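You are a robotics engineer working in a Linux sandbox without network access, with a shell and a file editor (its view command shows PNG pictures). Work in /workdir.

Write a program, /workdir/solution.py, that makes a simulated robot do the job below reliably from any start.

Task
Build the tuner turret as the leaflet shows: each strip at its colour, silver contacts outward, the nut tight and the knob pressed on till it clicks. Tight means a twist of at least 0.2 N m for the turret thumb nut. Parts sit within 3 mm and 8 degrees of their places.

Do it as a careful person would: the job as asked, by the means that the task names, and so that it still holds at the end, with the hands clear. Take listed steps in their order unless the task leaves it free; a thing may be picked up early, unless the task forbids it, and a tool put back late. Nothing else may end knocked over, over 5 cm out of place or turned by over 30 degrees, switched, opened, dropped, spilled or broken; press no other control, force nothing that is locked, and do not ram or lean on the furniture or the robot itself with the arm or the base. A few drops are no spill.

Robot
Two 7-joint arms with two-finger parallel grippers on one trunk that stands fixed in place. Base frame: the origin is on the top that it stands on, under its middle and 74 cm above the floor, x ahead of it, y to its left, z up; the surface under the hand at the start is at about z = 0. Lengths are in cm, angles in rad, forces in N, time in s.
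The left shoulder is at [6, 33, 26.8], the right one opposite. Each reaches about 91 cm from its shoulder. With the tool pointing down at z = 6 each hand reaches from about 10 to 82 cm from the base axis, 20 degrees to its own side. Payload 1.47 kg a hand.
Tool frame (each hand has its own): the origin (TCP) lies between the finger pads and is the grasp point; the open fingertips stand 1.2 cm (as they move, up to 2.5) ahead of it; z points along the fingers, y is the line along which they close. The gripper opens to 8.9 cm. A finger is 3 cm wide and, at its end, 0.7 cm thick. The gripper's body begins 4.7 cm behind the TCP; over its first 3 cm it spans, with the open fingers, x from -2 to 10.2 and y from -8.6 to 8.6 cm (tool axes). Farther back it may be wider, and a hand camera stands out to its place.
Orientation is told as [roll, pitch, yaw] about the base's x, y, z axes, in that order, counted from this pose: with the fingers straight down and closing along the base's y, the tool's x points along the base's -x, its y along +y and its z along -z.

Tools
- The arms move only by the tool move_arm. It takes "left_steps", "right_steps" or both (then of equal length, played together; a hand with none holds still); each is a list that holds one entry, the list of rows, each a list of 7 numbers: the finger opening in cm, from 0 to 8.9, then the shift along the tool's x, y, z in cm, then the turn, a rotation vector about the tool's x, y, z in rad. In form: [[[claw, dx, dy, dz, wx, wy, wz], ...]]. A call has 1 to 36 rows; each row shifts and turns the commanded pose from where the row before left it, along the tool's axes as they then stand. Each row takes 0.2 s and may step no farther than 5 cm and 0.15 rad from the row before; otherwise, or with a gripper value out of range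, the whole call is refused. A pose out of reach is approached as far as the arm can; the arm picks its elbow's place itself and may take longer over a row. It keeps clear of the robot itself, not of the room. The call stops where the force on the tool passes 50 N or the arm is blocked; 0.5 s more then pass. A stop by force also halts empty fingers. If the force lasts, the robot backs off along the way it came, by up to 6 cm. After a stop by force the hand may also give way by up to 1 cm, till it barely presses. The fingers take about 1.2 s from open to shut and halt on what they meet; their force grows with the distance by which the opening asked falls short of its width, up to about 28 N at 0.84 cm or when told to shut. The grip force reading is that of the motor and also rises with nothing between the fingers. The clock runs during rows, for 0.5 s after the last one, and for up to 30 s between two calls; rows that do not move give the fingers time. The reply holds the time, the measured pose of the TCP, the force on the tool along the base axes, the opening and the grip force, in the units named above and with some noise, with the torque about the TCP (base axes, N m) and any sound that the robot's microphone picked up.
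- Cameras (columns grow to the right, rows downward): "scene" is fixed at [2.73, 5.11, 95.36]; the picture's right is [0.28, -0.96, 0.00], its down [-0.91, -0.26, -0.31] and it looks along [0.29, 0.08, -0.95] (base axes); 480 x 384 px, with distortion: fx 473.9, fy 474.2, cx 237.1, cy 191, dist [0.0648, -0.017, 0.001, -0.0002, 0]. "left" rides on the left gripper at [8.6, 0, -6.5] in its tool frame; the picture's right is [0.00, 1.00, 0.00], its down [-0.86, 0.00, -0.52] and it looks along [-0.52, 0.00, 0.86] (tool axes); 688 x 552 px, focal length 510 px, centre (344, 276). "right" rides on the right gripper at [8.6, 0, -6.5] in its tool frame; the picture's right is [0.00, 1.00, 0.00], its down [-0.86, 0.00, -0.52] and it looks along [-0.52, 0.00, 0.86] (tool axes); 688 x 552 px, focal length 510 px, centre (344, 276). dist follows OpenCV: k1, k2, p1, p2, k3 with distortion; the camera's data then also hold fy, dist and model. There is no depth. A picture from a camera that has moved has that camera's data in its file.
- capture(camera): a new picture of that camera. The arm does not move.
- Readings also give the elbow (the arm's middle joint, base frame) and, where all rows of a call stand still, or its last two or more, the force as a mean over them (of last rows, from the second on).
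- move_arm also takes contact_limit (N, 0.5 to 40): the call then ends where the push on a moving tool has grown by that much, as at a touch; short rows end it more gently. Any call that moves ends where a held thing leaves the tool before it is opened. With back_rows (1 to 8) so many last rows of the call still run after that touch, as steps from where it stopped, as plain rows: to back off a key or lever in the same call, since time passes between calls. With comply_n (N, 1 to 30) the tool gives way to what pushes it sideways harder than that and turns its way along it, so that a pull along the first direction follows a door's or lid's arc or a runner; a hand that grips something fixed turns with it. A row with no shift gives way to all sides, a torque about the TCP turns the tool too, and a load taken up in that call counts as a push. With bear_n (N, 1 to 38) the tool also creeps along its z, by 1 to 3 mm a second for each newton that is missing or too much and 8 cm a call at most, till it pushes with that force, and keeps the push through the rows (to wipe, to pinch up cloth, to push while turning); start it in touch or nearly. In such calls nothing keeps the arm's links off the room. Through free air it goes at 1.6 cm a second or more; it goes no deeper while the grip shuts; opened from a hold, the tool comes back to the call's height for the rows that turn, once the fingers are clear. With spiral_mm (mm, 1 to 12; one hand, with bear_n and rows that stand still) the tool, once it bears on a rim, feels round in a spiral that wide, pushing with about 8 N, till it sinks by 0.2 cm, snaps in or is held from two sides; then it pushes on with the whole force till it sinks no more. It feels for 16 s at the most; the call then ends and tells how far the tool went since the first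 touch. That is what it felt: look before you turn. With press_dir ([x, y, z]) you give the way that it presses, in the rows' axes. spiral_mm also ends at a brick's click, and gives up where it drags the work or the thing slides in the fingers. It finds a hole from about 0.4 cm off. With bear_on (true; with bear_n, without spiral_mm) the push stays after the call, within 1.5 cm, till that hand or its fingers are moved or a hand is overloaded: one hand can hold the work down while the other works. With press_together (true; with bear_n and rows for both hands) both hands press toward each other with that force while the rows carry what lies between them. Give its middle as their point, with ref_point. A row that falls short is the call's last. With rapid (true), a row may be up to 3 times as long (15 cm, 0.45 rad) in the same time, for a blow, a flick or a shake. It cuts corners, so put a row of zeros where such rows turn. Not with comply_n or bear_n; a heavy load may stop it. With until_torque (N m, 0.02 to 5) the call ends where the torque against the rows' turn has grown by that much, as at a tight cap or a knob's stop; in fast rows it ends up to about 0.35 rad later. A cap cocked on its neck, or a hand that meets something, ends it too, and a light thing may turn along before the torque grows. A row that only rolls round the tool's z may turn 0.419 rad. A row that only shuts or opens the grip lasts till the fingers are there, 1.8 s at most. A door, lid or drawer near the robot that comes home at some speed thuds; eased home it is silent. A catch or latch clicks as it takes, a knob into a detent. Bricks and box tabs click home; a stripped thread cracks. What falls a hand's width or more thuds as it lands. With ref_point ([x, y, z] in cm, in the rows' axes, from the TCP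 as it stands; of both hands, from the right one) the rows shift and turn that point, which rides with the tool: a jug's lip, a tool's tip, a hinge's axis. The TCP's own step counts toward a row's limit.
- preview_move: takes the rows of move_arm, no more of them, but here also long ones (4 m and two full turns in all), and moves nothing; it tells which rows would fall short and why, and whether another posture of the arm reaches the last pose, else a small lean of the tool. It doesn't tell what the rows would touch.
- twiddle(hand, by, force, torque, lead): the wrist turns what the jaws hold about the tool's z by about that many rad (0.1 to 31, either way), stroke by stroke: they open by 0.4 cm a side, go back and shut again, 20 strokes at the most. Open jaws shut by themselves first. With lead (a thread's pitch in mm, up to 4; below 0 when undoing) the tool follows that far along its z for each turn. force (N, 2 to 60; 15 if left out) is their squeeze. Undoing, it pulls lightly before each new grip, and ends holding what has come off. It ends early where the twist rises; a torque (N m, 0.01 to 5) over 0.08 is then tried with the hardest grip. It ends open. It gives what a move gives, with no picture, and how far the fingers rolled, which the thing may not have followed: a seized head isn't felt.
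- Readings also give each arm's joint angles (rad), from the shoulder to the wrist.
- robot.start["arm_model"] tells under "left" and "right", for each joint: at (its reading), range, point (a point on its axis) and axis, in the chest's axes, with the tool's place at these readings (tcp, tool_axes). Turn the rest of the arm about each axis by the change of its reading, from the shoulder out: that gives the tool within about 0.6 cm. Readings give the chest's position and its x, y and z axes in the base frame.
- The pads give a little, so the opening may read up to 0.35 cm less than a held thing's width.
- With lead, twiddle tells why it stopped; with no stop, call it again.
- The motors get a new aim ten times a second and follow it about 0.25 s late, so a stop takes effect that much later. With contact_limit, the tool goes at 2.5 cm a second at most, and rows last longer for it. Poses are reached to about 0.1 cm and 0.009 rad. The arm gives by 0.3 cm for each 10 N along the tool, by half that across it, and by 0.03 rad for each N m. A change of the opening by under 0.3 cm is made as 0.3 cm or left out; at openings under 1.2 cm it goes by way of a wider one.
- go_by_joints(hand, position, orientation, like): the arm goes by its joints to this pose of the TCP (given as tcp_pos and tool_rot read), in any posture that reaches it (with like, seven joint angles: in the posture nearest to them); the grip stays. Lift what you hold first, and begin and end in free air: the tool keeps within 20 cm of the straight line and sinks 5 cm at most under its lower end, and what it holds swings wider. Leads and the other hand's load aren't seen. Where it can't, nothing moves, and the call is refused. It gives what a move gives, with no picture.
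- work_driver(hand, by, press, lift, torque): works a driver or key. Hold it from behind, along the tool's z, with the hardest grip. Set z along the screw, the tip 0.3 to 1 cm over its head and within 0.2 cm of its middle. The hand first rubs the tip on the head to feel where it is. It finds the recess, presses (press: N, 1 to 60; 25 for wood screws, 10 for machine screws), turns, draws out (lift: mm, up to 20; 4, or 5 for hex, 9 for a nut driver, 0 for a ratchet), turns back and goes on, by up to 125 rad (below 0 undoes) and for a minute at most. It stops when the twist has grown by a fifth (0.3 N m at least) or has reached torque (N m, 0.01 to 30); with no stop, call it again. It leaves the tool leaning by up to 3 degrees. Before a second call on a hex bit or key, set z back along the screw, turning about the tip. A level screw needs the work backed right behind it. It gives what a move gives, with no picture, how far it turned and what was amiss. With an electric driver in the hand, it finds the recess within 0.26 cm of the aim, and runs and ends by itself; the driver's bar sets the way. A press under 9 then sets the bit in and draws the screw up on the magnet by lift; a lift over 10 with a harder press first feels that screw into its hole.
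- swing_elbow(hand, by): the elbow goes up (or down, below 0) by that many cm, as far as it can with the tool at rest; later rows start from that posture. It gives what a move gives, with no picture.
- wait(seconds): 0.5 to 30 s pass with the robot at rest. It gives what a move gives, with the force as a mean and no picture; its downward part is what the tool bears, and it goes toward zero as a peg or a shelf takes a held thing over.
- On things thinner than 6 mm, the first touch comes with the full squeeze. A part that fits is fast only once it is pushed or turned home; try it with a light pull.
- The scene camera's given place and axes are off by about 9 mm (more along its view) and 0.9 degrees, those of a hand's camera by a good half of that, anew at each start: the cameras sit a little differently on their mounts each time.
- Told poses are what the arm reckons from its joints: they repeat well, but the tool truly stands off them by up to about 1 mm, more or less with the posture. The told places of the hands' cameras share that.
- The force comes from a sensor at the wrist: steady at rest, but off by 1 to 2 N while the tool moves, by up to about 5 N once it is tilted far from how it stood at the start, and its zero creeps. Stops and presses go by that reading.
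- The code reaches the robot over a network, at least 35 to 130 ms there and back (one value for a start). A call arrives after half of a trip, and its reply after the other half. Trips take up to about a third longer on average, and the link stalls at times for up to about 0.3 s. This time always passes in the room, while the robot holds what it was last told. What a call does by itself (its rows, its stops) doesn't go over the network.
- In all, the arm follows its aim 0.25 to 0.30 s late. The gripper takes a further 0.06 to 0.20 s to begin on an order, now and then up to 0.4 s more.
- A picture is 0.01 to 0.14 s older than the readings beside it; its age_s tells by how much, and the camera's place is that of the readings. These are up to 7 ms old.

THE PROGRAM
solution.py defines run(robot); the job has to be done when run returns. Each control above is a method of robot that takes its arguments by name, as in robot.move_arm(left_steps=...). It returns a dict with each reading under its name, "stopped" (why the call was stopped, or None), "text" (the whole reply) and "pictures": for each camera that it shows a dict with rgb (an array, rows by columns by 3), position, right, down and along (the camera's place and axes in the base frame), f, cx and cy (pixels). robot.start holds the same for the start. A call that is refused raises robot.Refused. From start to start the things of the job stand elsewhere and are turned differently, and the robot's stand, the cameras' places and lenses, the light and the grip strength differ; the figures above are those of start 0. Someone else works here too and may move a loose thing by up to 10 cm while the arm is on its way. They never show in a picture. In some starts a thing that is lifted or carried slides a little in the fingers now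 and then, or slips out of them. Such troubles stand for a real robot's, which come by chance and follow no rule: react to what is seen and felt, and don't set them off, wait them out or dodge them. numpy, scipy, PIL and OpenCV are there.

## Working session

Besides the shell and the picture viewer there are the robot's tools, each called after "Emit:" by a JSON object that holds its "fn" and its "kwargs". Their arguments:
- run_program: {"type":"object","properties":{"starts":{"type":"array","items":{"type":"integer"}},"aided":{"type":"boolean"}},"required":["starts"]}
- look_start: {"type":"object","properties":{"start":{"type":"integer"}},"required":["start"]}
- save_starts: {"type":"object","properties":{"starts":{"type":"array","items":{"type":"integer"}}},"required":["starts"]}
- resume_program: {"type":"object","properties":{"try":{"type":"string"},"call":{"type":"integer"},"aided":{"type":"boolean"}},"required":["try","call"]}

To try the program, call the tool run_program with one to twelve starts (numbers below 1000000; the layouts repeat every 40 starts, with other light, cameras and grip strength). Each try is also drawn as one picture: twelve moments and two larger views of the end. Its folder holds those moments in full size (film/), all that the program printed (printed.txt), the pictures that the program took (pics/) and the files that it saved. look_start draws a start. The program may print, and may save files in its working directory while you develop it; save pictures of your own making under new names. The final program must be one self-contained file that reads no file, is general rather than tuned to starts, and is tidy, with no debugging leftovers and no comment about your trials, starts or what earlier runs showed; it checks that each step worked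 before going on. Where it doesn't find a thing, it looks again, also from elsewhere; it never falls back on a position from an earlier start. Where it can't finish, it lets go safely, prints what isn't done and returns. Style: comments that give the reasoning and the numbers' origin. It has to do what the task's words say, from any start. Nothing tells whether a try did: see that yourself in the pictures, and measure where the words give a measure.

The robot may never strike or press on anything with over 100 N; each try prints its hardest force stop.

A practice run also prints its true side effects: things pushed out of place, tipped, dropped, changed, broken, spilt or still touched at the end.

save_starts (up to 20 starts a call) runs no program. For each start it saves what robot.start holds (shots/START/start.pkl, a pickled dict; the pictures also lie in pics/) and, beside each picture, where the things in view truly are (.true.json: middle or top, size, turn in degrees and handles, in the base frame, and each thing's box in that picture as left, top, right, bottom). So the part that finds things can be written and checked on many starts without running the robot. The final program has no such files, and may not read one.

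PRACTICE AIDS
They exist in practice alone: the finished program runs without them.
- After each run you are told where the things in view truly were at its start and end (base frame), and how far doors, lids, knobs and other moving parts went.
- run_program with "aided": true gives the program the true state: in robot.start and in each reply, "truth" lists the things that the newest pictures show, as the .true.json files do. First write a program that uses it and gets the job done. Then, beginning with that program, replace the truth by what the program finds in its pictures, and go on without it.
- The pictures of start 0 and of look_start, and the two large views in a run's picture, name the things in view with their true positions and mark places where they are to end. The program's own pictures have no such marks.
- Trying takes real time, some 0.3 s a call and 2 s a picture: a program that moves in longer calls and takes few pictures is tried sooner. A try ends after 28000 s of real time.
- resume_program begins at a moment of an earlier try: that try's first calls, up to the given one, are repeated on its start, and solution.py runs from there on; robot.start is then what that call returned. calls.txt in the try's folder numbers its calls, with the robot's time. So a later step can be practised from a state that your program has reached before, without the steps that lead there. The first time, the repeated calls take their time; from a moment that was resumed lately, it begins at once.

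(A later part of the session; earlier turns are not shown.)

```bash
cd /workdir && cat src/g_task.py
```

```text
# ---------------------------------------------------------------------------------------------
# The job.
# ---------------------------------------------------------------------------------------------

FINGER = 2.5                # the fingertips stand this far ahead of the TCP when nearly shut
CARRY = TRAVEL_FLOOR + 0.5  # height of a carried thing's underside
SLOT_RADIUS = 3.3           # from the spindle to the middle of a seated strip's head
YAWS = np.arange(12) * PI / 6
# Close to its own column an arm only gets there with the hand leaning.
PITCHES = ((0.0,), (-0.17, 0.17), (-0.3, 0.3), (-0.45, 0.45), (-0.6, 0.6))
# Before they are screwed or pressed home, these two rest higher than their seats.
REST = {NUT: 14.0, KNOB: 14.95}
TIGHT = 0.27                # N m; the task asks for 0.2, and the pads slip on the nut at about 0.33


def grasp_pose(thing, place, yaw, pitch):
    """The tool pose that holds the thing at this place.

    A leaning finger, 3 cm wide, dips one corner; the low parts are taken near that corner."""
    R = tool_axes(yaw, pitch)
    x = np.clip(-3 * pitch, -0.9, 0.9) if isinstance(thing, Part) else 0.0
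    return place + (thing.tips + (1.5 - abs(x)) * abs(np.sin(pitch))) * UP - R @ [x, 0, FINGER], R


def approach(thing, yaw, pitch):
    """The way to a thing on the bench, for 1 cm up: along the fingers, which gets under the mast's beam.
    Only a strip has to leave its socket straight up."""
    along = tool_axes(yaw, pitch)[:, 2]
    return along / along[2] if isinstance(thing, Part) else UP


def way_down(place, way_up=UP):
    """Places on a straight line from carrying height to this one."""
    return [place + height * way_up for height in np.linspace(CARRY - place[2], 0, 4)]


def descent(thing, place, yaw, pitch, way_up=UP):
    return [grasp_pose(thing, point, yaw, pitch) for point in way_down(place, way_up)]


class Hold:
    """How a thing sits in a hand: its underside and its axes in the tool's frame."""

    def __init__(self, thing, hand, tool):
        self.thing, self.hand = thing, hand
        self.origin = thing.place, thing.yaw
        self.offset, self.axes = (thing.place - tool[0]) @ tool[1], tool[1].T @ turn(2, thing.yaw)

    def tool_pose(self, place, yaw):
        R = turn(2, yaw) @ self.axes.T
        return place - R @ self.offset, R

    def underside(self, tool):
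        return tool[0] + tool[1] @ self.offset

    def balls(self):
        points = np.vstack([circle(self.thing.radius, z, 4)[0] for z in np.arange(0.4, self.thing.height, 2)])
        return np.c_[self.offset + points @ self.axes.T, np.full(len(points), 0.4)]


class Job:
    def __init__(self, robot):
        self.rig = Rig(robot)
        self.strips = [Strip(slot) for slot in range(12)]
        self.drum = self.block = None       # x, y and yaw
        self.drums = {}                     # the drum as each calibrated arm reckons it, up to 0.2 cm apart
        self.views = []                     # of the whole bench
        self.done = []

    # ----- Getting to know the bench -----

    def look_at(self, target, distance, yaws, slant, hands=None):
        """A picture of `target` toward one of these yaws, or None if no hand gets there."""
        rig = self.rig
        stop = rig.travel((rig.stops(hands or self.drums or HANDS,
                                     {(yaw, spin): [look_pose(target, distance, yaw, slant, spin)]
                                      for yaw in yaws for spin in spins}, 8.9, cost=spins[-1])
                           for spins in ((0.0,), (-0.8, 0.8), (-1.6, 1.6), (-2.6, 2.6))), 8.9)
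        return stop and rig.look(stop.hand)

    def more_views(self):
        """Yields pictures of the bench piece by piece, for a thing that hasn't been found yet."""
        for x in (22, 6, 38):
            for y in self.rig.wall - np.array([46, 68, 24]):
                view = self.look_at(np.array([x, y, 0]), 40, YAWS, 0.25)
                if view:
                    yield view

    def find(self, name, finder):
        """What the finder makes of the pictures of the bench; more are taken until it succeeds."""
        for extra in chain([[]], ([view] for view in self.more_views())):
            self.views += extra
            found = finder(self.views)
            if found is not None:
                return found
        raise Trouble(f"the {name} wasn't found")

    def prepare(self):
        rig = self.rig
        wall = find_wall(rig.view("left", rig.robot.start["pictures"]["left"]))
        rig.wall = wall or SHOULDER["left"][1] + 15         # while unseen, as close as the arm allows
        tag("survey")
        for hand, y in (("right", -12), ("right", 14), ("left", min(rig.wall - 20, 48))):
            view = self.look_at(np.array([26, y, 0]), 48, (0.5, -0.5, 0, PI / 2, -PI / 2), 0.0, [hand])
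            self.views += [view] if view else []
        rig.wall = wall or self.find("wall", lambda views: find_wall(views[-1]))
        self.drum = self.find("drum", find_drum)
        leaflets = find_leaflets(*bench_map(self.views))
        if leaflets:
            rig.solids = {f"leaflet {k}": solid for k, solid in enumerate(leaflets)}
        # Other jobs stand to the right, with a leaflet each and a picture tube 20 cm tall.
        rig.solids["neighbours"] = Solid(self.drum[:2] + [40, -100], LEAFLET_TOP, half=(46, 50))
        tag("cal")
        for hand in HANDS:
            self.calibrate(hand)
        if not self.drums:
            raise Trouble("no camera made out the drum")
        rig.solids.update(spindle=Solid(self.drum, SPINDLE_TOP, radius=0.3, gap=0.0), drum=Solid(self.drum, 9.7, radius=4.5),
                          base=Solid(self.drum, 1.4, half=(6.8, 6.8), yaw=self.drum[2]))
        self.block = self.find("block of strips", lambda views: find_block(views, rig.wall))
        tag("block")
        self.read_block()

    def calibrate(self, hand):
        """Looks at the drum from all round, with the tool upright as it will be at work."""
        rig, views = self.rig, []
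        stops = rig.stops([hand], {k: [(at_height(self.drum, 21.5) + 2 * heading(yaw), tool_axes(yaw))]
                                   for k, yaw in enumerate(YAWS)}, 6.0)
        sides = np.unique([stop.choice for stop in stops if stop.cost < AWKWARD])
        for count in (4, 3) if len(sides) >= 4 else ():
            for side in sides[np.linspace(4 - count, len(sides), count, endpoint=False).astype(int)]:
                if rig.travel([[stop for stop in stops if stop.choice == side]], 6.0):
                    views.append(rig.look(hand))
            # A view from straight above tells a shift of the camera from a tilt.
            if rig.travel([rig.stops([hand], {(yaw, side): [look_pose(at_height(self.drum, 0) + side * heading(yaw + PI / 2), 30, yaw)]
                                              for yaw in YAWS[sides] for side in (-5, 5)}, 6.0)], 6.0):
                views.append(rig.look(hand))
            drum, support = calibrate(views, self.drum) if len(views) >= 4 else (None, 0)
            if support > 0.5:
                self.drum = self.drums[hand] = drum
                return

    def read_block(self):
        looks = (self.look_at(at_height(self.block, 5) + 2 * heading(side), 30, side + np.array(offsets), CAMERA_TILT)
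                 for offsets in ((0, 0.25, -0.25), (0.4, -0.4)) for side in self.block[2] + np.array([0, PI]))
        views = list(islice(filter(None, looks), 2))
        if not views:
            raise Trouble("the strips can't be seen from close by")
        block = np.mean([align_block(view, self.block) for view in views], 0)
        self.block, sockets = read_block(views, block)
        self.rig.solids["block"] = Solid(block, HEAD_TOP, half=BLOCK_HALF, yaw=block[2])
        for strip, socket in zip(self.strips, sockets):
            strip.place = at_height(block, HEAD_TOP - strip.height) + turn(2, self.block[2]) @ SOCKETS[socket]
            strip.yaw = self.block[2]

    def search(self, part, views):
        """Finds a part in these pictures, else round its last place, else anywhere on the bench."""
        last = part.place

        def doubt(place):
            # The job's parts are laid out within 33 cm of the drum; a part that was moved is within 10 of where it was.
            astray = abs(place[1] - self.drum[1]) - 33 if last is None else norm(place - last[:2]) - 12
            return np.clip(0.03 * astray, 0, 0.3) + 0.3 * sum(norm(place - miss[:2]) < 0.6 for miss in part.misses)

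        nearby = (self.look_at(last, 36, YAWS[k:k + 4], 0.3) for k in (0, 4, 8) if last is not None)
        best = -1, None, None
        for batch in chain([views], ([view] for view in chain(nearby, self.more_views()) if view)):
            for view in batch:
                for score, place in spot_part(view, part):
                    if score - doubt(place) > best[0]:
                        best = score - doubt(place), at_height(place, 0), view
            if best[0] > 0.62:
                break
        log("search", part.name, best[:2])
        if best[0] < 0.3:
            raise Trouble(f"the {part.name} wasn't found")
        _, part.place, part.view = best

    # ----- Taking a thing -----

    def seats(self, thing):
        """Where the thing belongs, and the yaws at which it may be put there."""
        if isinstance(thing, Strip):
            angle = self.drum[2] + SLOT_ANGLES[thing.slot]
            return at_height(self.drum, thing.seat) + SLOT_RADIUS * heading(angle), [angle]
        return at_height(self.drum, thing.seat), YAWS

    def grasps(self, thing, hands, goal, goal_yaws):
        """Yields tiers of stops over the thing from which it can be taken and brought to `goal`."""
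        rig, strip = self.rig, isinstance(thing, Strip)
        # A strip fits between its neighbours only when it is held by its flanks.
        turns = (PI, 0.0) if strip else YAWS
        crowding = {angle: 0.0 if strip else 20 * clutter(thing.view, thing, angle) for angle in turns}
        for pitches in PITCHES:
            tier = []
            for hand, pitch in product(hands, pitches):
                starts = rig.stops([hand], {angle: descent(thing, thing.place, thing.yaw + angle, pitch,
                                                           approach(thing, angle, pitch)) for angle in turns},
                                   thing.width + 1.8, cost=3 * abs(pitch))
                ends = rig.stops([hand] if starts else [],
                                 {angle: descent(thing, goal, goal_yaws[0] + angle, pitch) for angle in turns}, thing.width + 1)
                for start in starts:
                    onward = [end for end in ends if end.choice == start.choice or not strip]
                    if onward:
                        costs = toil(start.posture, np.array([end.posture for end in onward])) + [end.cost for end in onward]
                        tier.append(start._replace(cost=start.cost + costs.min() - 1 + crowding[start.choice],
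                                                   choice=(thing.yaw + start.choice, pitch)))
            yield tier

    def locate(self, thing, view):
        """Corrects the thing's place by a close look."""
        if isinstance(thing, Strip):
            place = find_head(view, thing.place + (thing.height - 0.15) * UP, thing.yaw)
        else:
            place = find_part(view, thing, thing.place)
        if place is None:
            thing.misses.append(thing.place)
            raise Setback(f"the {thing.name} isn't where it was")
        thing.place = at_height(place, thing.place[2])
        compare(thing)

    def take(self, thing, stop):
        """Takes the thing from this stop above it."""
        rig, hand = self.rig, stop.hand
        log("take", thing.name, hand, stop.choice, thing.place)
        rig.way_up = approach(thing, *stop.choice)
        heights = (9.5,) if isinstance(thing, Strip) else (CARRY, 6.0)
        for height in heights if hand in self.drums else ():
            rig.glide(hand, *grasp_pose(thing, thing.place + height * rig.way_up, *stop.choice))
            self.locate(thing, rig.look(hand))
        rig.glide(hand, *grasp_pose(thing, thing.place + 2.5 * rig.way_up, *stop.choice))
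        rig.glide(hand, *grasp_pose(thing, thing.place, *stop.choice), step=0.5, contact_limit=6)
        if norm(rig.pose(hand)[0] - grasp_pose(thing, thing.place, *stop.choice)[0]) > 0.3:
            raise Setback(f"the fingers met something over the {thing.name}")
        hold = Hold(thing, hand, rig.aim[hand])
        if abs(rig.grip(hand, 0.0) - thing.width) > 0.3:
            raise Setback(f"the fingers missed the {thing.name}")
        rig.holds[hand] = hold
        rig.rise(hand)
        return hold

    def fetch(self, thing):
        """Takes the thing with a hand that can also fit it."""
        rig, claw = self.rig, thing.width + 1.8
        stop = rig.travel(self.grasps(thing, self.drums, *self.seats(thing)), claw)
        if stop:
            return self.take(thing, stop)
        if isinstance(thing, Part):
            # Either hand may first bring it out to a free spot in the middle, where both get at it.
            spot, view = self.free_spot(), self.look_at(thing.place, 28, YAWS, 0.35)
            if spot is not None and view:
                self.locate(thing, view)
                stop = rig.travel(self.grasps(thing, HANDS, spot, YAWS), claw)
            if stop:
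                self.put_down(self.take(thing, stop), spot, YAWS)
                raise Setback(f"the {thing.name} has to be taken anew")
        raise Trouble(f"no arm reaches the {thing.name}")

    # ----- Putting it somewhere -----

    def carry(self, hold, place, yaws):
        """Brings the thing over a place; returns the yaw at which it got there, or None."""
        rig = self.rig
        stop = rig.travel([rig.stops([hold.hand], {yaw: [hold.tool_pose(point, yaw) for point in way_down(place)] for yaw in yaws})])
        return stop and stop.choice

    def sink(self, hold, place, yaw, slack):
        """Lowers the thing to a place, feeling for the hole where it sticks; tells whether it got there."""
        rig, hand = self.rig, hold.hand
        rig.glide(hand, *hold.tool_pose(place - 0.3 * UP, yaw), step=0.3, contact_limit=5)
        for feel in ({}, {"spiral_mm": 3}, {"spiral_mm": 3}, None):
            there = hold.underside(rig.pose(hand))[2] < place[2] + slack
            if there or feel is None:
                return there
            rig.rows(hand, [[0.0, *STILL]] * 3, bear_n=4, press_dir=(-hold.axes[:, 2]).tolist(), **feel)

    def let_go(self, hold):
        del self.rig.holds[hold.hand]
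        self.rig.grip(hold.hand, hold.thing.width + 1.0)
        self.rig.rise(hold.hand)

    def free_spot(self):
        """A place near the middle of the bench with 6 cm of bare bench round it, well off anything tall."""
        free = cv2.distanceTransform(bench_map(self.views)[0].astype(np.uint8), cv2.DIST_L2, 5) * MAP_STEP > 6
        for solid in self.rig.solids.values():
            free &= solid.distance(MAP + 3 * UP) > 9 if solid.top > 3 else True
        return MAP[free][norm(MAP[free] - [30, 5, 0]).argmin()] if free.any() else None

    def put_back(self, hold):
        place, yaw = hold.origin
        if isinstance(hold.thing, Strip):
            self.put_down(hold, place, [yaw])
        else:
            spot = self.free_spot()
            self.put_down(hold, place if spot is None else spot, YAWS)

    def put_down(self, hold, place, yaws):
        """Sets a part on the bench or a strip into a socket."""
        rig, strip = self.rig, isinstance(hold.thing, Strip)
        yaw = self.carry(hold, place, yaws)
        if yaw is None:
            raise Trouble(f"the {hold.thing.name} can't be put down")
        rig.glide(hold.hand, *hold.tool_pose(place + 3.5 * UP, yaw))
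        self.sink(hold, place, yaw, 1.2 if strip else 1.0)
        self.let_go(hold)
        hold.thing.place, hold.thing.yaw = place, yaw if strip else 0.0

    def insert(self, hold):
        """Puts a strip into its slot or a part on the spindle."""
        rig, thing, hand = self.rig, hold.thing, hold.hand
        seat, yaws = self.seats(thing)
        # A strip is let go 1.4 cm early, before the fingers meet its neighbours' heads, and slides home.
        mouth, depth, slack = (DRUM_TOP + 3.5, thing.seat + 1.7, 0.7) if isinstance(thing, Strip) else (
            SPINDLE_TOP + 0.6, REST.get(thing, thing.seat), 0.3)
        yaw = self.carry(hold, seat, yaws)
        for _ in range(0 if yaw is None else 3):
            # Looking at the drum from the very posture of the fitting takes out the arm's own error.
            view = rig.look(hand)
            compare(thing, hold, rig.pose(hand))
            place = seat + at_height(sight_drum(view, self.drums[hand]) - self.drum[:2], 0)
            rig.glide(hand, *hold.tool_pose(at_height(place, mouth), yaw), step=1.5)
            if self.sink(hold, at_height(place, depth), yaw, slack):
                tool = rig.pose(hand)
                self.let_go(hold)
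                return tool
            rig.rise(hand)
        self.put_back(hold)
        raise Setback(f"the {thing.name} didn't go into place")

    def fit(self, thing):
        rig = self.rig
        if isinstance(thing, Part):
            self.search(thing, self.views)
        for _ in range(8):
            try:
                hold = self.fetch(thing)
                tool = self.insert(hold)
                if thing is STAR:
                    self.true_star(hold.hand, tool)
                elif isinstance(thing, Strip):
                    rig.glide(hold.hand, rig.aim[hold.hand][0] + 3 * rig.aim[hold.hand][1][:, 1])
                    rig.look(hold.hand)
                else:
                    rig.look(hold.hand)
                return
            except Setback as setback:
                reason = setback
                log("SETBACK", setback)
            if rig.claw[rig.busy] < thing.width + 1:
                rig.grip(rig.busy, thing.width + 1.0)
            rig.rise(rig.busy)
            if isinstance(thing, Part):
                self.search(thing, [rig.look(rig.busy)])
        raise Trouble(reason)

    # ----- Finishing touches -----

    def true_star(self, hand, tool):
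        """Turns the star till its teeth point at the strips. Its hub has flats, so any grip turns it a
        little, but not one from the pose `tool` in which it was let go."""
        rig, seat = self.rig, at_height(self.drums[hand], STAR.seat)
        for _ in range(4):
            view = rig.look(hand)
            strength, yaw = teeth(view, seat, np.log(view.image[..., 1] + 5))
            off = wrap(yaw - self.drum[2], PI / 6)
            log("star", strength, np.degrees(off))
            if abs(off) < 0.05:
                return
            rig.glide(hand, tool[0] + 2 * UP, tool[1])
            rig.glide(hand, tool[0] + 0.05 * UP, step=0.5, contact_limit=6)
            rig.grip(hand, 0.0)
            tool = seat + turn(2, -off) @ (tool[0] - seat), turn(2, -off) @ tool[1]
            rig.glide(hand, tool[0] + 0.05 * UP, tool[1])
            rig.grip(hand, STAR.width + 1.0)
            rig.rise(hand)
        raise Trouble("the detent star doesn't stay in line with the strips")

    def over_spindle(self, thing, height, claw, rolls):
        """Brings an upright hand over the spindle, with room to go down to the thing at `height` and to
        roll by one of `rolls`. Returns the hand, its yaw, that roll and the spindle's place."""
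        rig, place = self.rig, at_height(self.drum, height)
        stop = rig.travel((rig.stops(self.drums, {(yaw, roll): descent(thing, place, yaw, 0.0) for yaw in YAWS}, claw, k, roll)
                           for k, roll in enumerate(rolls)), claw)
        if stop is None:
            raise Trouble(f"no hand gets straight over the {thing.name}")
        return stop.hand, *stop.choice, sight_drum(rig.look(stop.hand), self.drums[stop.hand])

    def tighten(self):
        """Runs the nut down its six turns with a light grip, then pulls it tight with the hardest."""
        rig, claw, height = self.rig, NUT.width + 1.2, REST[NUT]
        hand, yaw, roll, centre = self.over_spindle(NUT, NUT.seat, claw, (2.4, 1.2))
        wanted, firm, seated = TIGHT, 0, False
        for _ in range(int(55 / roll) + 10):
            rig.glide(hand, *grasp_pose(NUT, at_height(centre, height), yaw, 0.0), claw=claw, step=1.0)
            if not seated:
                seated = rig.call("twiddle", hand=hand, by=roll, force=15, torque=0.08, lead=1.25)["stopped"]
                rig.aim[hand] = rig.pose(hand)
                height = max(NUT.seat, height - 0.125 * roll / (2 * PI))
                continue
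            rig.grip(hand, 0.0)
            # The torque is counted from the grip's own, so it has to be reached three times.
            if rig.rows(hand, [[0.0, 0, 0, 0, 0, 0, 0.05]] * 20, until_torque=wanted)["stopped"]:
                firm += 1
            else:
                wanted, seated = max(0.23, wanted - 0.02), firm > 0
            rig.grip(hand, claw)
            if firm == 3:
                break
        rig.rise(hand)
        if firm < 3:
            raise Trouble("the thumb nut didn't get tight")

    def press_knob(self):
        """Presses on the middle of the knob with the fingers shut, harder each time, until it clicks."""
        rig = self.rig
        hand, _, _, centre = self.over_spindle(KNOB, KNOB.seat + KNOB.height - KNOB.tips, 0.0, (0.0,))
        rig.glide(hand, at_height(centre, KNOB.seat + KNOB.height - 0.3 + FINGER), step=0.2, contact_limit=4)
        clicked = any("heard: snap" in rig.rows(hand, [[0.0, *STILL]] * 15, bear_n=force)["text"] for force in (28, 33, 38))
        rig.rise(hand)
        if not clicked:
            raise Trouble("the knob didn't click")

    def build(self):
        """The leaflet's steps: the strips by their numbers, then the stack on the spindle."""
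        self.prepare()
        for thing in self.strips + PARTS:
            tag(thing.name)
            self.fit(thing)
            if thing is NUT:
                self.tighten()
            if thing is KNOB:
                self.press_knob()
            self.done.append(thing)

    def withdraw(self):
        for hold in list(self.rig.holds.values()):
            self.put_back(hold)
        for hand in HANDS:
            self.rig.rise(hand)
            self.rig.park(hand)


def run(robot):
    job = Job(robot)
    try:
        job.build()
    except Trouble as trouble:
        print(f"Stopped: {trouble}. Not done:", ", ".join(thing.name for thing in job.strips + PARTS if thing not in job.done))
    try:
        job.withdraw()
    except Trouble as trouble:
        print(f"The arms aren't put away: {trouble}.")
```

```bash
cd /workdir && cat dev/hooks.py dev/build.py dev/rep.sh dev/sub.py dev/S.py dev/tile.py; cat /tmp/st.py; ls runs | tail -8
```

```text
import pickle
np.set_printoptions(precision=2,suppress=True,linewidth=220)
_N=[0]; _LOG=open('log.txt','w'); TAG=['']; TRUTH={}
def log(*a): print(*a,file=_LOG,flush=True)
def keep(rig,hand,reply):
    _N[0]+=1; pic=dict(reply['pictures'][hand]); name=f'v{_N[0]:03d}_{hand}_{TAG[0]}'
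    for t in reply.get('truth') or []: TRUTH[t['name']]=t
    cv2.imwrite(name+'.png',pic.pop('rgb')[:,:,::-1])
    pickle.dump(dict(pic=pic,tcp=rig.pose(hand)[0],hand=hand,opening=rig.opening(hand),truth=reply.get('truth'),mount=rig.lens[hand].mount.copy(),gain=rig.lens[hand].gain.copy(),q=rig.joints(hand),hold=(rig.holds[hand].offset,rig.holds[hand].axes) if hand in rig.holds else None),open(name+'.pkl','wb'))
    log('picture',name)
_call=Rig.call
def _logged(self,control,**k):
    try: o=_call(self,control,**k)
    except Setback:
        log('LOST in',control,self.now['time_s'],self.now['stopped'],[l[:160] for l in self.now['text'].split('\n') if 'heard' in l]); raise
    extra=[l[:160] for l in o['text'].split('\n') if not any(l.startswith(x) for x in('time_s','left_','right_','chest','left joints','right joints','head','stops so'))]
    h=k.get('hand') or ('left' if 'left_steps' in k else 'right')
    if control!='wait' and (control!='go_by_joints' or extra):
        log(f"  {control} {h} t={o['time_s']} p={o[h+'_tcp_pos']} F={o[h+'_ft_force']} o={o[h+'_opening']}",{a:b for a,b in k.items() if 'steps' not in a and a not in('press_dir','like','orientation','hand')} or '',extra or '')
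    for hand,hold in self.holds.items():
        t=truth_of(hold.thing,{t['name']:t for t in o.get('truth') or []})
        if t:
            tool=self.pose(hand); A=tool[1]@hold.axes; e=(np.array(t['centre'])-hold.underside(tool)-A[:,2]*t['size'][2]/2)@tool[1]
            dt=t['tilt']-np.degrees(np.arccos(np.clip(A[2,2],-1,1)))
            if norm(e-getattr(hold,'_e',0))>0.25 or abs(dt-getattr(hold,'_t',0))>3:
                log('SLID',hold.thing.name,o['time_s'],control,e,'dtilt',round(dt),t['centre'],'open',o[hand+'_opening']); hold._e=e; hold._t=dt
    if any('leant' in l for l in extra): print('LEANT',o['time_s'],extra)
    return o
Rig.call=_logged
def tag(name): TAG[0]=name.replace(' strip','').split()[-1]; log('=====',name)
def compare(thing,hold=None,tool=None):
    key=thing.name.replace(' strip',' channel')
    for n,t in TRUTH.items():
        if n.startswith(key) or (key.split()[-1] in n and 'channel' not in key):
            if hold is None: mid=thing.place+UP*t['size'][2]/2; yaw=thing.yaw
            else: A=tool[1]@hold.axes; mid=hold.underside(tool)+A[:,2]*t['size'][2]/2; yaw=np.arctan2(A[1,0],A[0,0])
            e=np.array(t['centre'])-mid
            log('TRUTH',n,'held' if hold else 'lying','err',e if hold is None else e@tool[1],'tilt',t.get('tilt'),'dyaw',round(np.degrees(wrap(np.radians(t['yaw']-90)-yaw,PI/6)),1))

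def truth_of(thing,T):
    key=thing.name.replace(' strip',' channel')
    for n,t in T.items():
        if n.startswith(key) or (key.split()[-1] in n and 'channel' not in key): return t
"""python dev/build.py [extra.py ...]: joins src/*.py (and the extras) into solution.py"""
import glob,sys
parts=[open(f).read().strip('\n') for f in sorted(glob.glob('/workdir/src/*.py'))+sys.argv[1:]]
open('/workdir/solution.py','w').write('\n\n\n'.join(parts)+'\n')
#!/bin/bash
# short report of runs
for d in "$@"; do echo "## $d $(cat $d/printed.txt | cut -c1-300 | tail -4)"; 
grep -h "SETBACK\|SLID\|LOST\|^refused\|no route\|^star \|go_by_joints\|^search" $d/log.txt | grep -v "^search.*\(1\.0\|0\.[89]\)[0-9]*), arr" | cut -c1-200 | head -${N:-14}
echo "spirals $(grep -c spiral_mm $d/log.txt) legs $(grep -c '^leg' $d/log.txt) twiddles $(grep -c twiddle $d/log.txt) firm $(grep until_torque $d/log.txt | grep -c stopped)/$(grep -c until_torque $d/log.txt) snap $(grep -c snap $d/log.txt) thud $(grep -c thud $d/log.txt)"; done
def sub(p,*pairs):
    p='/workdir/'+p; s=open(p).read()
    for a,b in pairs:
        assert s.count(a)==1,(p,s.count(a),a); s=s.replace(a,b)
    open(p,'w').write(s)
def cut(p,a,b,new):
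    p='/workdir/'+p; s=open(p).read(); i=s.index(a); j=s.index(b,i) if b else len(s)
    open(p,'w').write(s[:i]+new+s[j:])
import glob as _g, pickle, sys
for _f in sorted(_g.glob('/workdir/src/*.py')): exec(compile(open(_f).read(),_f,'exec'))
np.set_printoptions(precision=2,suppress=True,linewidth=200)
def log(*a): pass
def start(s): return pickle.load(open(f'/workdir/shots/{s}/start.pkl','rb'))
def keep(*a): pass
def load(f,lens=None,own=True):
    f=sorted(_g.glob(f))[0]; d=pickle.load(open(f[:-4]+'.pkl','rb')); d['pic']['rgb']=cv2.imread(f[:-4]+'.png')[:,:,::-1]
    if lens is None:
        lens=Camera(); lens.gain=d['gain']
        if own: lens.mount=d['mount']
    v=View(d['pic'],d['tcp'],lens,d['opening']); v.truth={t['name']:t for t in d['truth'] or []}; v.hand=d['hand']; v.file=f; v.q=d['q']; v.hold=d.get('hold'); return v
def show(v,gam=0.8): return np.ascontiguousarray((255*np.clip(v.image[:,:,::-1]/230,0,1)**gam).astype(np.uint8))
def sheet(ims,cols,name='/workdir/viz/t.png',sc=1):
    ims=[cv2.resize(i,None,fx=sc,fy=sc,interpolation=cv2.INTER_AREA if sc<1 else cv2.INTER_CUBIC) for i in ims]
    H=max(i.shape[0] for i in ims); W=max(i.shape[1] for i in ims)
    ims=[cv2.copyMakeBorder(i,0,H-i.shape[0],0,W-i.shape[1],0) for i in ims]
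    while len(ims)%cols: ims.append(ims[0]*0)
    cv2.imwrite(name,np.vstack([np.hstack(ims[i:i+cols]) for i in range(0,len(ims),cols)]))
def old(f,lens):
    f=sorted(_g.glob(f))[0]; d=pickle.load(open(f,'rb')); v=View(d,d['tcp'],lens,d['open']); v.file=f; return v
def overlay(v,X,free=None,box=None,sc=3,gam=0.7,col=(0,255,0)):
    px=v.pixels(X); ok=v.shows(px)&(True if free is None else free); px=px[ok]
    if box is None:
        c=(px.min(0)+px.max(0))/2; h=(px.max(0)-px.min(0)).max()/2+12; box=(c[0],c[1],h)
    if sc>20: sc=sc/(2*box[2])
    n=int(round(2*box[2]*sc)); M=np.array([[sc,0,n/2-sc*box[0]],[0,sc,n/2-sc*box[1]]])
    im=cv2.warpAffine(show(v,gam),M,(n,n),flags=cv2.INTER_CUBIC)
    for p in px@M[:,:2].T+M[:,2]: cv2.circle(im,tuple(np.round(p*8).astype(int)),8,col,-1,cv2.LINE_AA,3)
    return im
def layout(s):
    L=pickle.load(open('/workdir/dev/layouts.pkl','rb'))[s%40]
    L['drum']=np.array([22. if L['drum'][0]<24.5 else 27.,round((L['wall']-48.7)/5)*5+3,PI]); return L
class Fake:
    class Refused(Exception): pass
    def __init__(s,k): s.start=start(k)
def tag(*a): pass
def compare(*a): pass
GRID={c:(x,y) for x,row in zip((-5,0,5),(('purple','pink','green','brown'),('black','yellow','white','red'),('orange','grey','teal','blue'))) for y,c in zip((-6,-2,2,6),row)}
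def offline(s):
    L=layout(s); job=Job(Fake(s)); rig=job.rig; rig.wall=L['wall']; job.drum=L['drum']; T=L['T']
    rig.solids=dict(n=Solid(job.drum[:2]+[40,-100],LEAFLET_TOP,half=(46,50)),spindle=Solid(job.drum,SPINDLE_TOP,radius=0.3,gap=0.0),drum=Solid(job.drum,9.7,radius=4.5))
    rig.claw={'left':3,'right':3}
    for hand in HANDS:
        st=rig.stops([hand],{k:[(at_height(job.drum,21.5)+2*heading(yaw),tool_axes(yaw))] for k,yaw in enumerate(YAWS)},6.0)
        if len({s.choice for s in st if s.cost<AWKWARD})>=4: job.drums[hand]=job.drum
    t=T['yellow channel strip']; yaw=np.radians(t['yaw']-90); c=np.array(t['centre'])-turn(2,yaw)@[*GRID['yellow'],3.4]; job.block=np.r_[c[:2],yaw]
    rig.solids['block']=Solid(c,HEAD_TOP,half=BLOCK_HALF,yaw=yaw)
    for th in job.strips:
        th.place=c+turn(2,yaw)@[*GRID[STRIPS[th.slot]],0]; th.yaw=yaw
        t=T.get(STRIPS[th.slot]+' channel strip'); assert t is None or norm(th.place[:2]-t['centre'][:2])<0.4,(th.name,th.place,t)
    for th in PARTS:
        t=[t for n,t in T.items() if th.name.split()[-1] in n]; th.place=at_height(t[0]['centre'],0) if t else None
    return job
import sys, cv2, numpy as np
out=sys.argv[1]; cols=int(sys.argv[2]); sc=float(sys.argv[3])
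ims=[]
for f in sys.argv[4:]:
    im=cv2.imread(f); im=cv2.resize(im,None,fx=sc,fy=sc,interpolation=cv2.INTER_CUBIC if sc>1 else cv2.INTER_AREA)
    cv2.putText(im,f.split('/')[-1][:-4],(5,16),0,0.5,(0,255,255),1); ims.append(im)
H=max(i.shape[0] for i in ims); W=max(i.shape[1] for i in ims)
ims=[cv2.copyMakeBorder(i,0,H-i.shape[0],0,W-i.shape[1],0) for i in ims]
while len(ims)%cols: ims.append(ims[0]*0)
cv2.imwrite(out,np.vstack([np.hstack(ims[i:i+cols]) for i in range(0,len(ims),cols)]))
exec(open('dev/S.py').read())
def outline(r0,a,z,n=144):
    th=np.arange(n)*2*PI/n; r=r0+a*np.cos(12*th); out=np.c_[np.cos(th),np.sin(th),0*th]
    T=r[:,None]*np.cross(UP,out)-(12*a*np.sin(12*th))[:,None]*out
    return r[:,None]*out+z*UP,T/norm(T)[:,None]
fs=sorted(_g.glob('runs/0[12][1678]*/v*star.png'))
for f in fs:
    v=load(f); t=v.truth.get('detent star')
    if t is None or v.hold is not None or not v.lens.mount.any(): continue
    c=np.array(t['centre'])-0.6*UP; c[2]=0 if c[2]<1 else 11.0
    if not v.shows(v.pixels(c[None]))[0]: continue
    sh=grid(0.15,0.05).reshape(-1,3); S=np.array([sweep(v,*placed(outline(2.0,0.2,0.25),c,turn(2,y)),sh) for y in np.radians(np.arange(0,30,1.5))])
    k,j=np.unravel_index(S.argmax(),S.shape)
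    n,sup=fit([v],lambda p,vv:(*placed(outline(p[3],p[4],0.25),at_height(p,c[2]),turn(2,p[2])),True),np.r_[(c+sh[j])[:2],np.radians(k*1.5),2.0,0.2],(3,2))
    print(f[5:-4],c[2],'true',t['yaw']%30,'sweep',k*1.5,round(S.max(),2),round(S[(k+10)%20].max(),2),'fit',round(np.degrees(n[2])%30,1),n[:2]-c[:2],n[3:].round(3),round(sup,2))
018_start35
018_start37
018_start4
019_start35
020_start35
021_start22
021_start37
022_start22
```

```bash
cd /workdir && cat /tmp/t1.py | head -60; cat runs/022_start22/log.txt | cut -c1-220 | tail -40; grep -n "refused" -B3 -A1 runs/021_start22/log.txt | cut -c1-260 | head -60
```

```text
def run(robot):
    rig=Rig(robot); rig.wall=49; h='left'; rig.solids={}
    q0=rig.joints(h); print(q0, rig.joints('right'), rig.space(h).margins(q0)[0])
    p0=rig.pose(h)
    def attempt(name,q,like=True):
        p,R=tool_pose(h,q); k=dict(like=(q*SIGN[h]).tolist()) if like else {}
        try:
            rig.call('go_by_joints',hand=h,position=p.tolist(),orientation=tool_angles(R).tolist(),**k); print(name,'ok',(rig.joints(h)-q).round(2),rig.now['stopped'])
        except robot.Refused as r: print(name,'REFUSED',rig.space(h).margins(q)[0].round(1)[2:7])
    E=np.eye(7)
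    for name,d in (('same',0*E[0]),('q7-.5',-.5*E[6]),('q7-1',-E[6]),('q13',.3*E[0]-.3*E[2]),('q13 q7',.3*E[0]-.3*E[2]-E[6]),('q2+',.1*E[1]+.15*E[3]),('q2-',-.1*E[1]),('q1+',.1*E[0]),('up',-.1*E[3]-.1*E[5]),('back',0*E[0]),('q7+.5',.5*E[6]),('q7+1',E[6])):
        attempt(name,q0+d)
457-travel left -0.2 0.1 [-0.7   0.01 -0.66  2.08  0.01  1.05  0.21]
458-leg left off 0.42 [ 16.15 -12.57  20.95] 5.2
459-travel left -0.1 0.1 [-0.81  0.01 -0.55  2.08  0.01  1.05  0.74]
460:refused left [-1.11  0.01 -0.24  2.09  0.    1.05  0.22] [-0.81  0.01 -0.55  2.08  0.01  1.05  0.74] it found no way there; nothing moved
461-travel left -0.2 0.2 [-0.61  0.01 -0.75  2.08  0.01  1.05 -0.31]
--
482-TRUTH retaining plate lying err [ 0.05 -0.03  0.  ] tilt 0 dyaw -8.0
483-  move_arm left t=636.3 p=[23.57, -12.23, 16.87] F=[0.3, 0.4, -0.7] o=4.0  
484-travel left -0.9 -0.5 [-1.24  0.01 -0.12  2.08  0.    1.05  1.26]
485:refused left [-0.79  0.18 -0.16  2.08 -0.7   1.08  1.48] [-1.24  0.01 -0.12  2.08  0.    1.05  1.26] it found no way there; nothing moved
486-travel left -0.9 -0.4 [-1.36  0.01  0.01  2.08 -0.    1.05  1.79]
--
508-search retaining plate (np.float64(0.998293936252594), array([ 16.11, -12.57,   0.  ]))
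509-  move_arm left t=661.6 p=[15.95, -12.59, 20.62] F=[0.4, 0.4, -0.1] o=4.0  
510-travel left 0.1 0.2 [-1.02  0.01 -0.33  2.08  0.    1.05  1.26]
511:refused left [-1.11  0.01 -0.25  2.09  0.    1.04  1.78] [-1.02  0.01 -0.33  2.08  0.    1.05  1.26] it found no way there; nothing moved
512-travel left -0.1 0.2 [-0.88  0.01 -0.47  2.08  0.01  1.05  0.74]
513:refused left [-1.11  0.01 -0.25  2.09  0.    1.04  1.78] [-0.88  0.01 -0.47  2.08  0.01  1.05  0.74] it found no way there; nothing moved
514-travel left -0.2 0.2 [-0.76  0.01 -0.59  2.08  0.01  1.05  0.21]
--
537-TRUTH retaining plate lying err [ 0.02 -0.    0.  ] tilt 0 dyaw -13.0
538-  move_arm left t=719.2 p=[23.57, -12.26, 16.82] F=[0.3, 0.3, -0.6] o=3.95  
539-travel left -0.8 -0.5 [-1.12  0.01 -0.24  2.08  0.    1.05  1.26]
540:refused left [-0.8   0.18 -0.15  2.08 -0.71  1.09  1.49] [-1.12  0.01 -0.24  2.08  0.    1.05  1.26] it found no way there; nothing moved
541-travel left -0.8 -0.5 [-0.98  0.01 -0.37  2.08  0.    1.05  0.74]
542:refused left [-0.8   0.18 -0.15  2.08 -0.71  1.09  1.49] [-0.98  0.01 -0.37  2.08  0.    1.05  0.74] it found no way there; nothing moved
543-travel left -0.8 -0.5 [-1.27  0.01 -0.09  2.08  0.    1.05  1.79]
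```

```bash
cd /workdir && cat runs/022_start22/printed.txt | cut -c1-220; grep -h "^refused" runs/*/log.txt | cut -c1-200 | awk '{$1="";print}' | sort | uniq | cut -c1-150 | head -50
```

```text
[-0.97  0.01 -0.39  2.09  0.01  1.04  1.78] [-0.12 -0.4   0.01  1.3   0.01  1.8   0.87] [ 7.92 51.96 37.44  4.47 11.03 19.24  9.3   7.43 14.25 13.24]
same ok [ 0.  0.  0.  0.  0. -0. -0.] None
q7-.5 ok [ 0.    0.   -0.   -0.    0.    0.   -0.01] None
q7-1 REFUSED [37.4  4.6 12.2 19.2  4.2]
q13 ok [-0.29 -0.    0.29 -0.    0.    0.    0.  ] None
q13 q7 REFUSED [37.4  4.6 12.2 17.9  4.2]
q2+ ok [ 0.02 -0.   -0.02  0.01  0.   -0.01  0.  ] None
q2- ok [ 0.04 -0.   -0.03  0.   -0.    0.   -0.  ] None
q1+ ok [-0.01 -0.    0.01  0.    0.   -0.01  0.  ] None
up ok [ 0.04  0.   -0.04  0.    0.   -0.    0.  ] None
back ok [ 0.05 -0.   -0.05  0.   -0.   -0.01  0.  ] None
q7+.5 ok [ 0.06 -0.   -0.06  0.   -0.   -0.01  0.01] None
q7+1 ok [ 0.06 -0.   -0.06  0.   -0.   -0.01 -0.  ] None
 left [-0.52 -0.08 0.23 2. 1.45 0.39 -0.35] it found no way there; nothing moved
 left [-0.67 -0.12 0.23 2.1 1.37 -0.02 -0.46] it found no way there; nothing moved
 left [-0.79 0.18 -0.16 2.08 -0.7 1.08 1.48] [-1.24 0.01 -0.12 2.08 0. 1.05 1.26] it found no way there; nothing moved
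 left [-0.8 0.18 -0.15 2.08 -0.71 1.09 1.49] [-0.98 0.01 -0.37 2.08 0. 1.05 0.74] it found no way there; nothing moved
 left [-0.8 0.18 -0.15 2.08 -0.71 1.09 1.49] [-1.12 0.01 -0.24 2.08 0. 1.05 1.26] it found no way there; nothing moved
 left [-0.9 0.23 0.9 2. 0.95 -0.05 -1.33] it found no way there; nothing moved
 left [-0.91 -0.05 0.65 1.97 1.51 -0.22 -0.52] it found no way there; nothing moved
 left [-1.06 -0.21 1.2 2.39 -1.33 -1.3 0.8 ] it found no way there; nothing moved
 left [-1.11 0.01 -0.24 2.09 0. 1.05 0.22] [-0.81 0.01 -0.55 2.08 0.01 1.05 0.74] it found no way there; nothing moved
 left [-1.11 0.01 -0.25 2.09 0. 1.04 1.78] [-0.88 0.01 -0.47 2.08 0.01 1.05 0.74] it found no way there; nothing moved
 left [-1.11 0.01 -0.25 2.09 0. 1.04 1.78] [-1.02 0.01 -0.33 2.08 0. 1.05 1.26] it found no way there; nothing moved
 left [-1.12 -0.2 1.13 2.39 -1.42 -1.48 1.41] it found no way there; nothing moved
 left [-1.12 -0.23 1.14 2.38 -1.34 -1.48 1.33] it found no way there; nothing moved
 left [-1.13 -0.04 1.05 1.18 -0.78 0.54 -1.03] it found no way there; nothing moved
 left [-1.18 -0. 0.77 2.02 1.51 -0.3 -0.55] it found no way there; nothing moved
 left [-1.29 0.4 1.73 1.28 0.91 0.44 -0.38] it found no way there; nothing moved
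 left [-1.64 0.44 1.71 1.31 0.93 0.41 1.47] it found no way there; nothing moved
 left [-1.68 0.01 1.43 2.36 -1.48 -0.73 1.36] it found no way there; nothing moved
 left [-1.75 0.39 1.75 1.3 0.97 0.45 1.38] it found no way there; nothing moved
 left [-1.79 0.43 1.75 1.32 0.96 0.38 -1.21] it found no way there; nothing moved
 left [-2.1 0.84 2.5 2.47 1.61 -0.4 -1.33] it found no way there; nothing moved
 left [-2.12 0.83 2.52 2.47 1.65 -0.39 -1.35] it found no way there; nothing moved
 left [-2.44 -0.85 0.37 2.73 -2.85 -1.24 1.9 ] it found no way there; nothing moved
 left [-2.59 -0.9 0.42 2.74 -2.8 -1.27 2.81] it found no way there; nothing moved
 left [-2.85 -1.01 0.5 2.76 -2.71 -1.35 1.53] it found no way there; nothing moved
 right [-0.61 0.57 2.3 2.44 2.68 -1.15 0.4 ] it found no way there; nothing moved
 right [-0.64 0.55 2.31 2.43 2.7 -1.14 0.38] it found no way there; nothing moved
```

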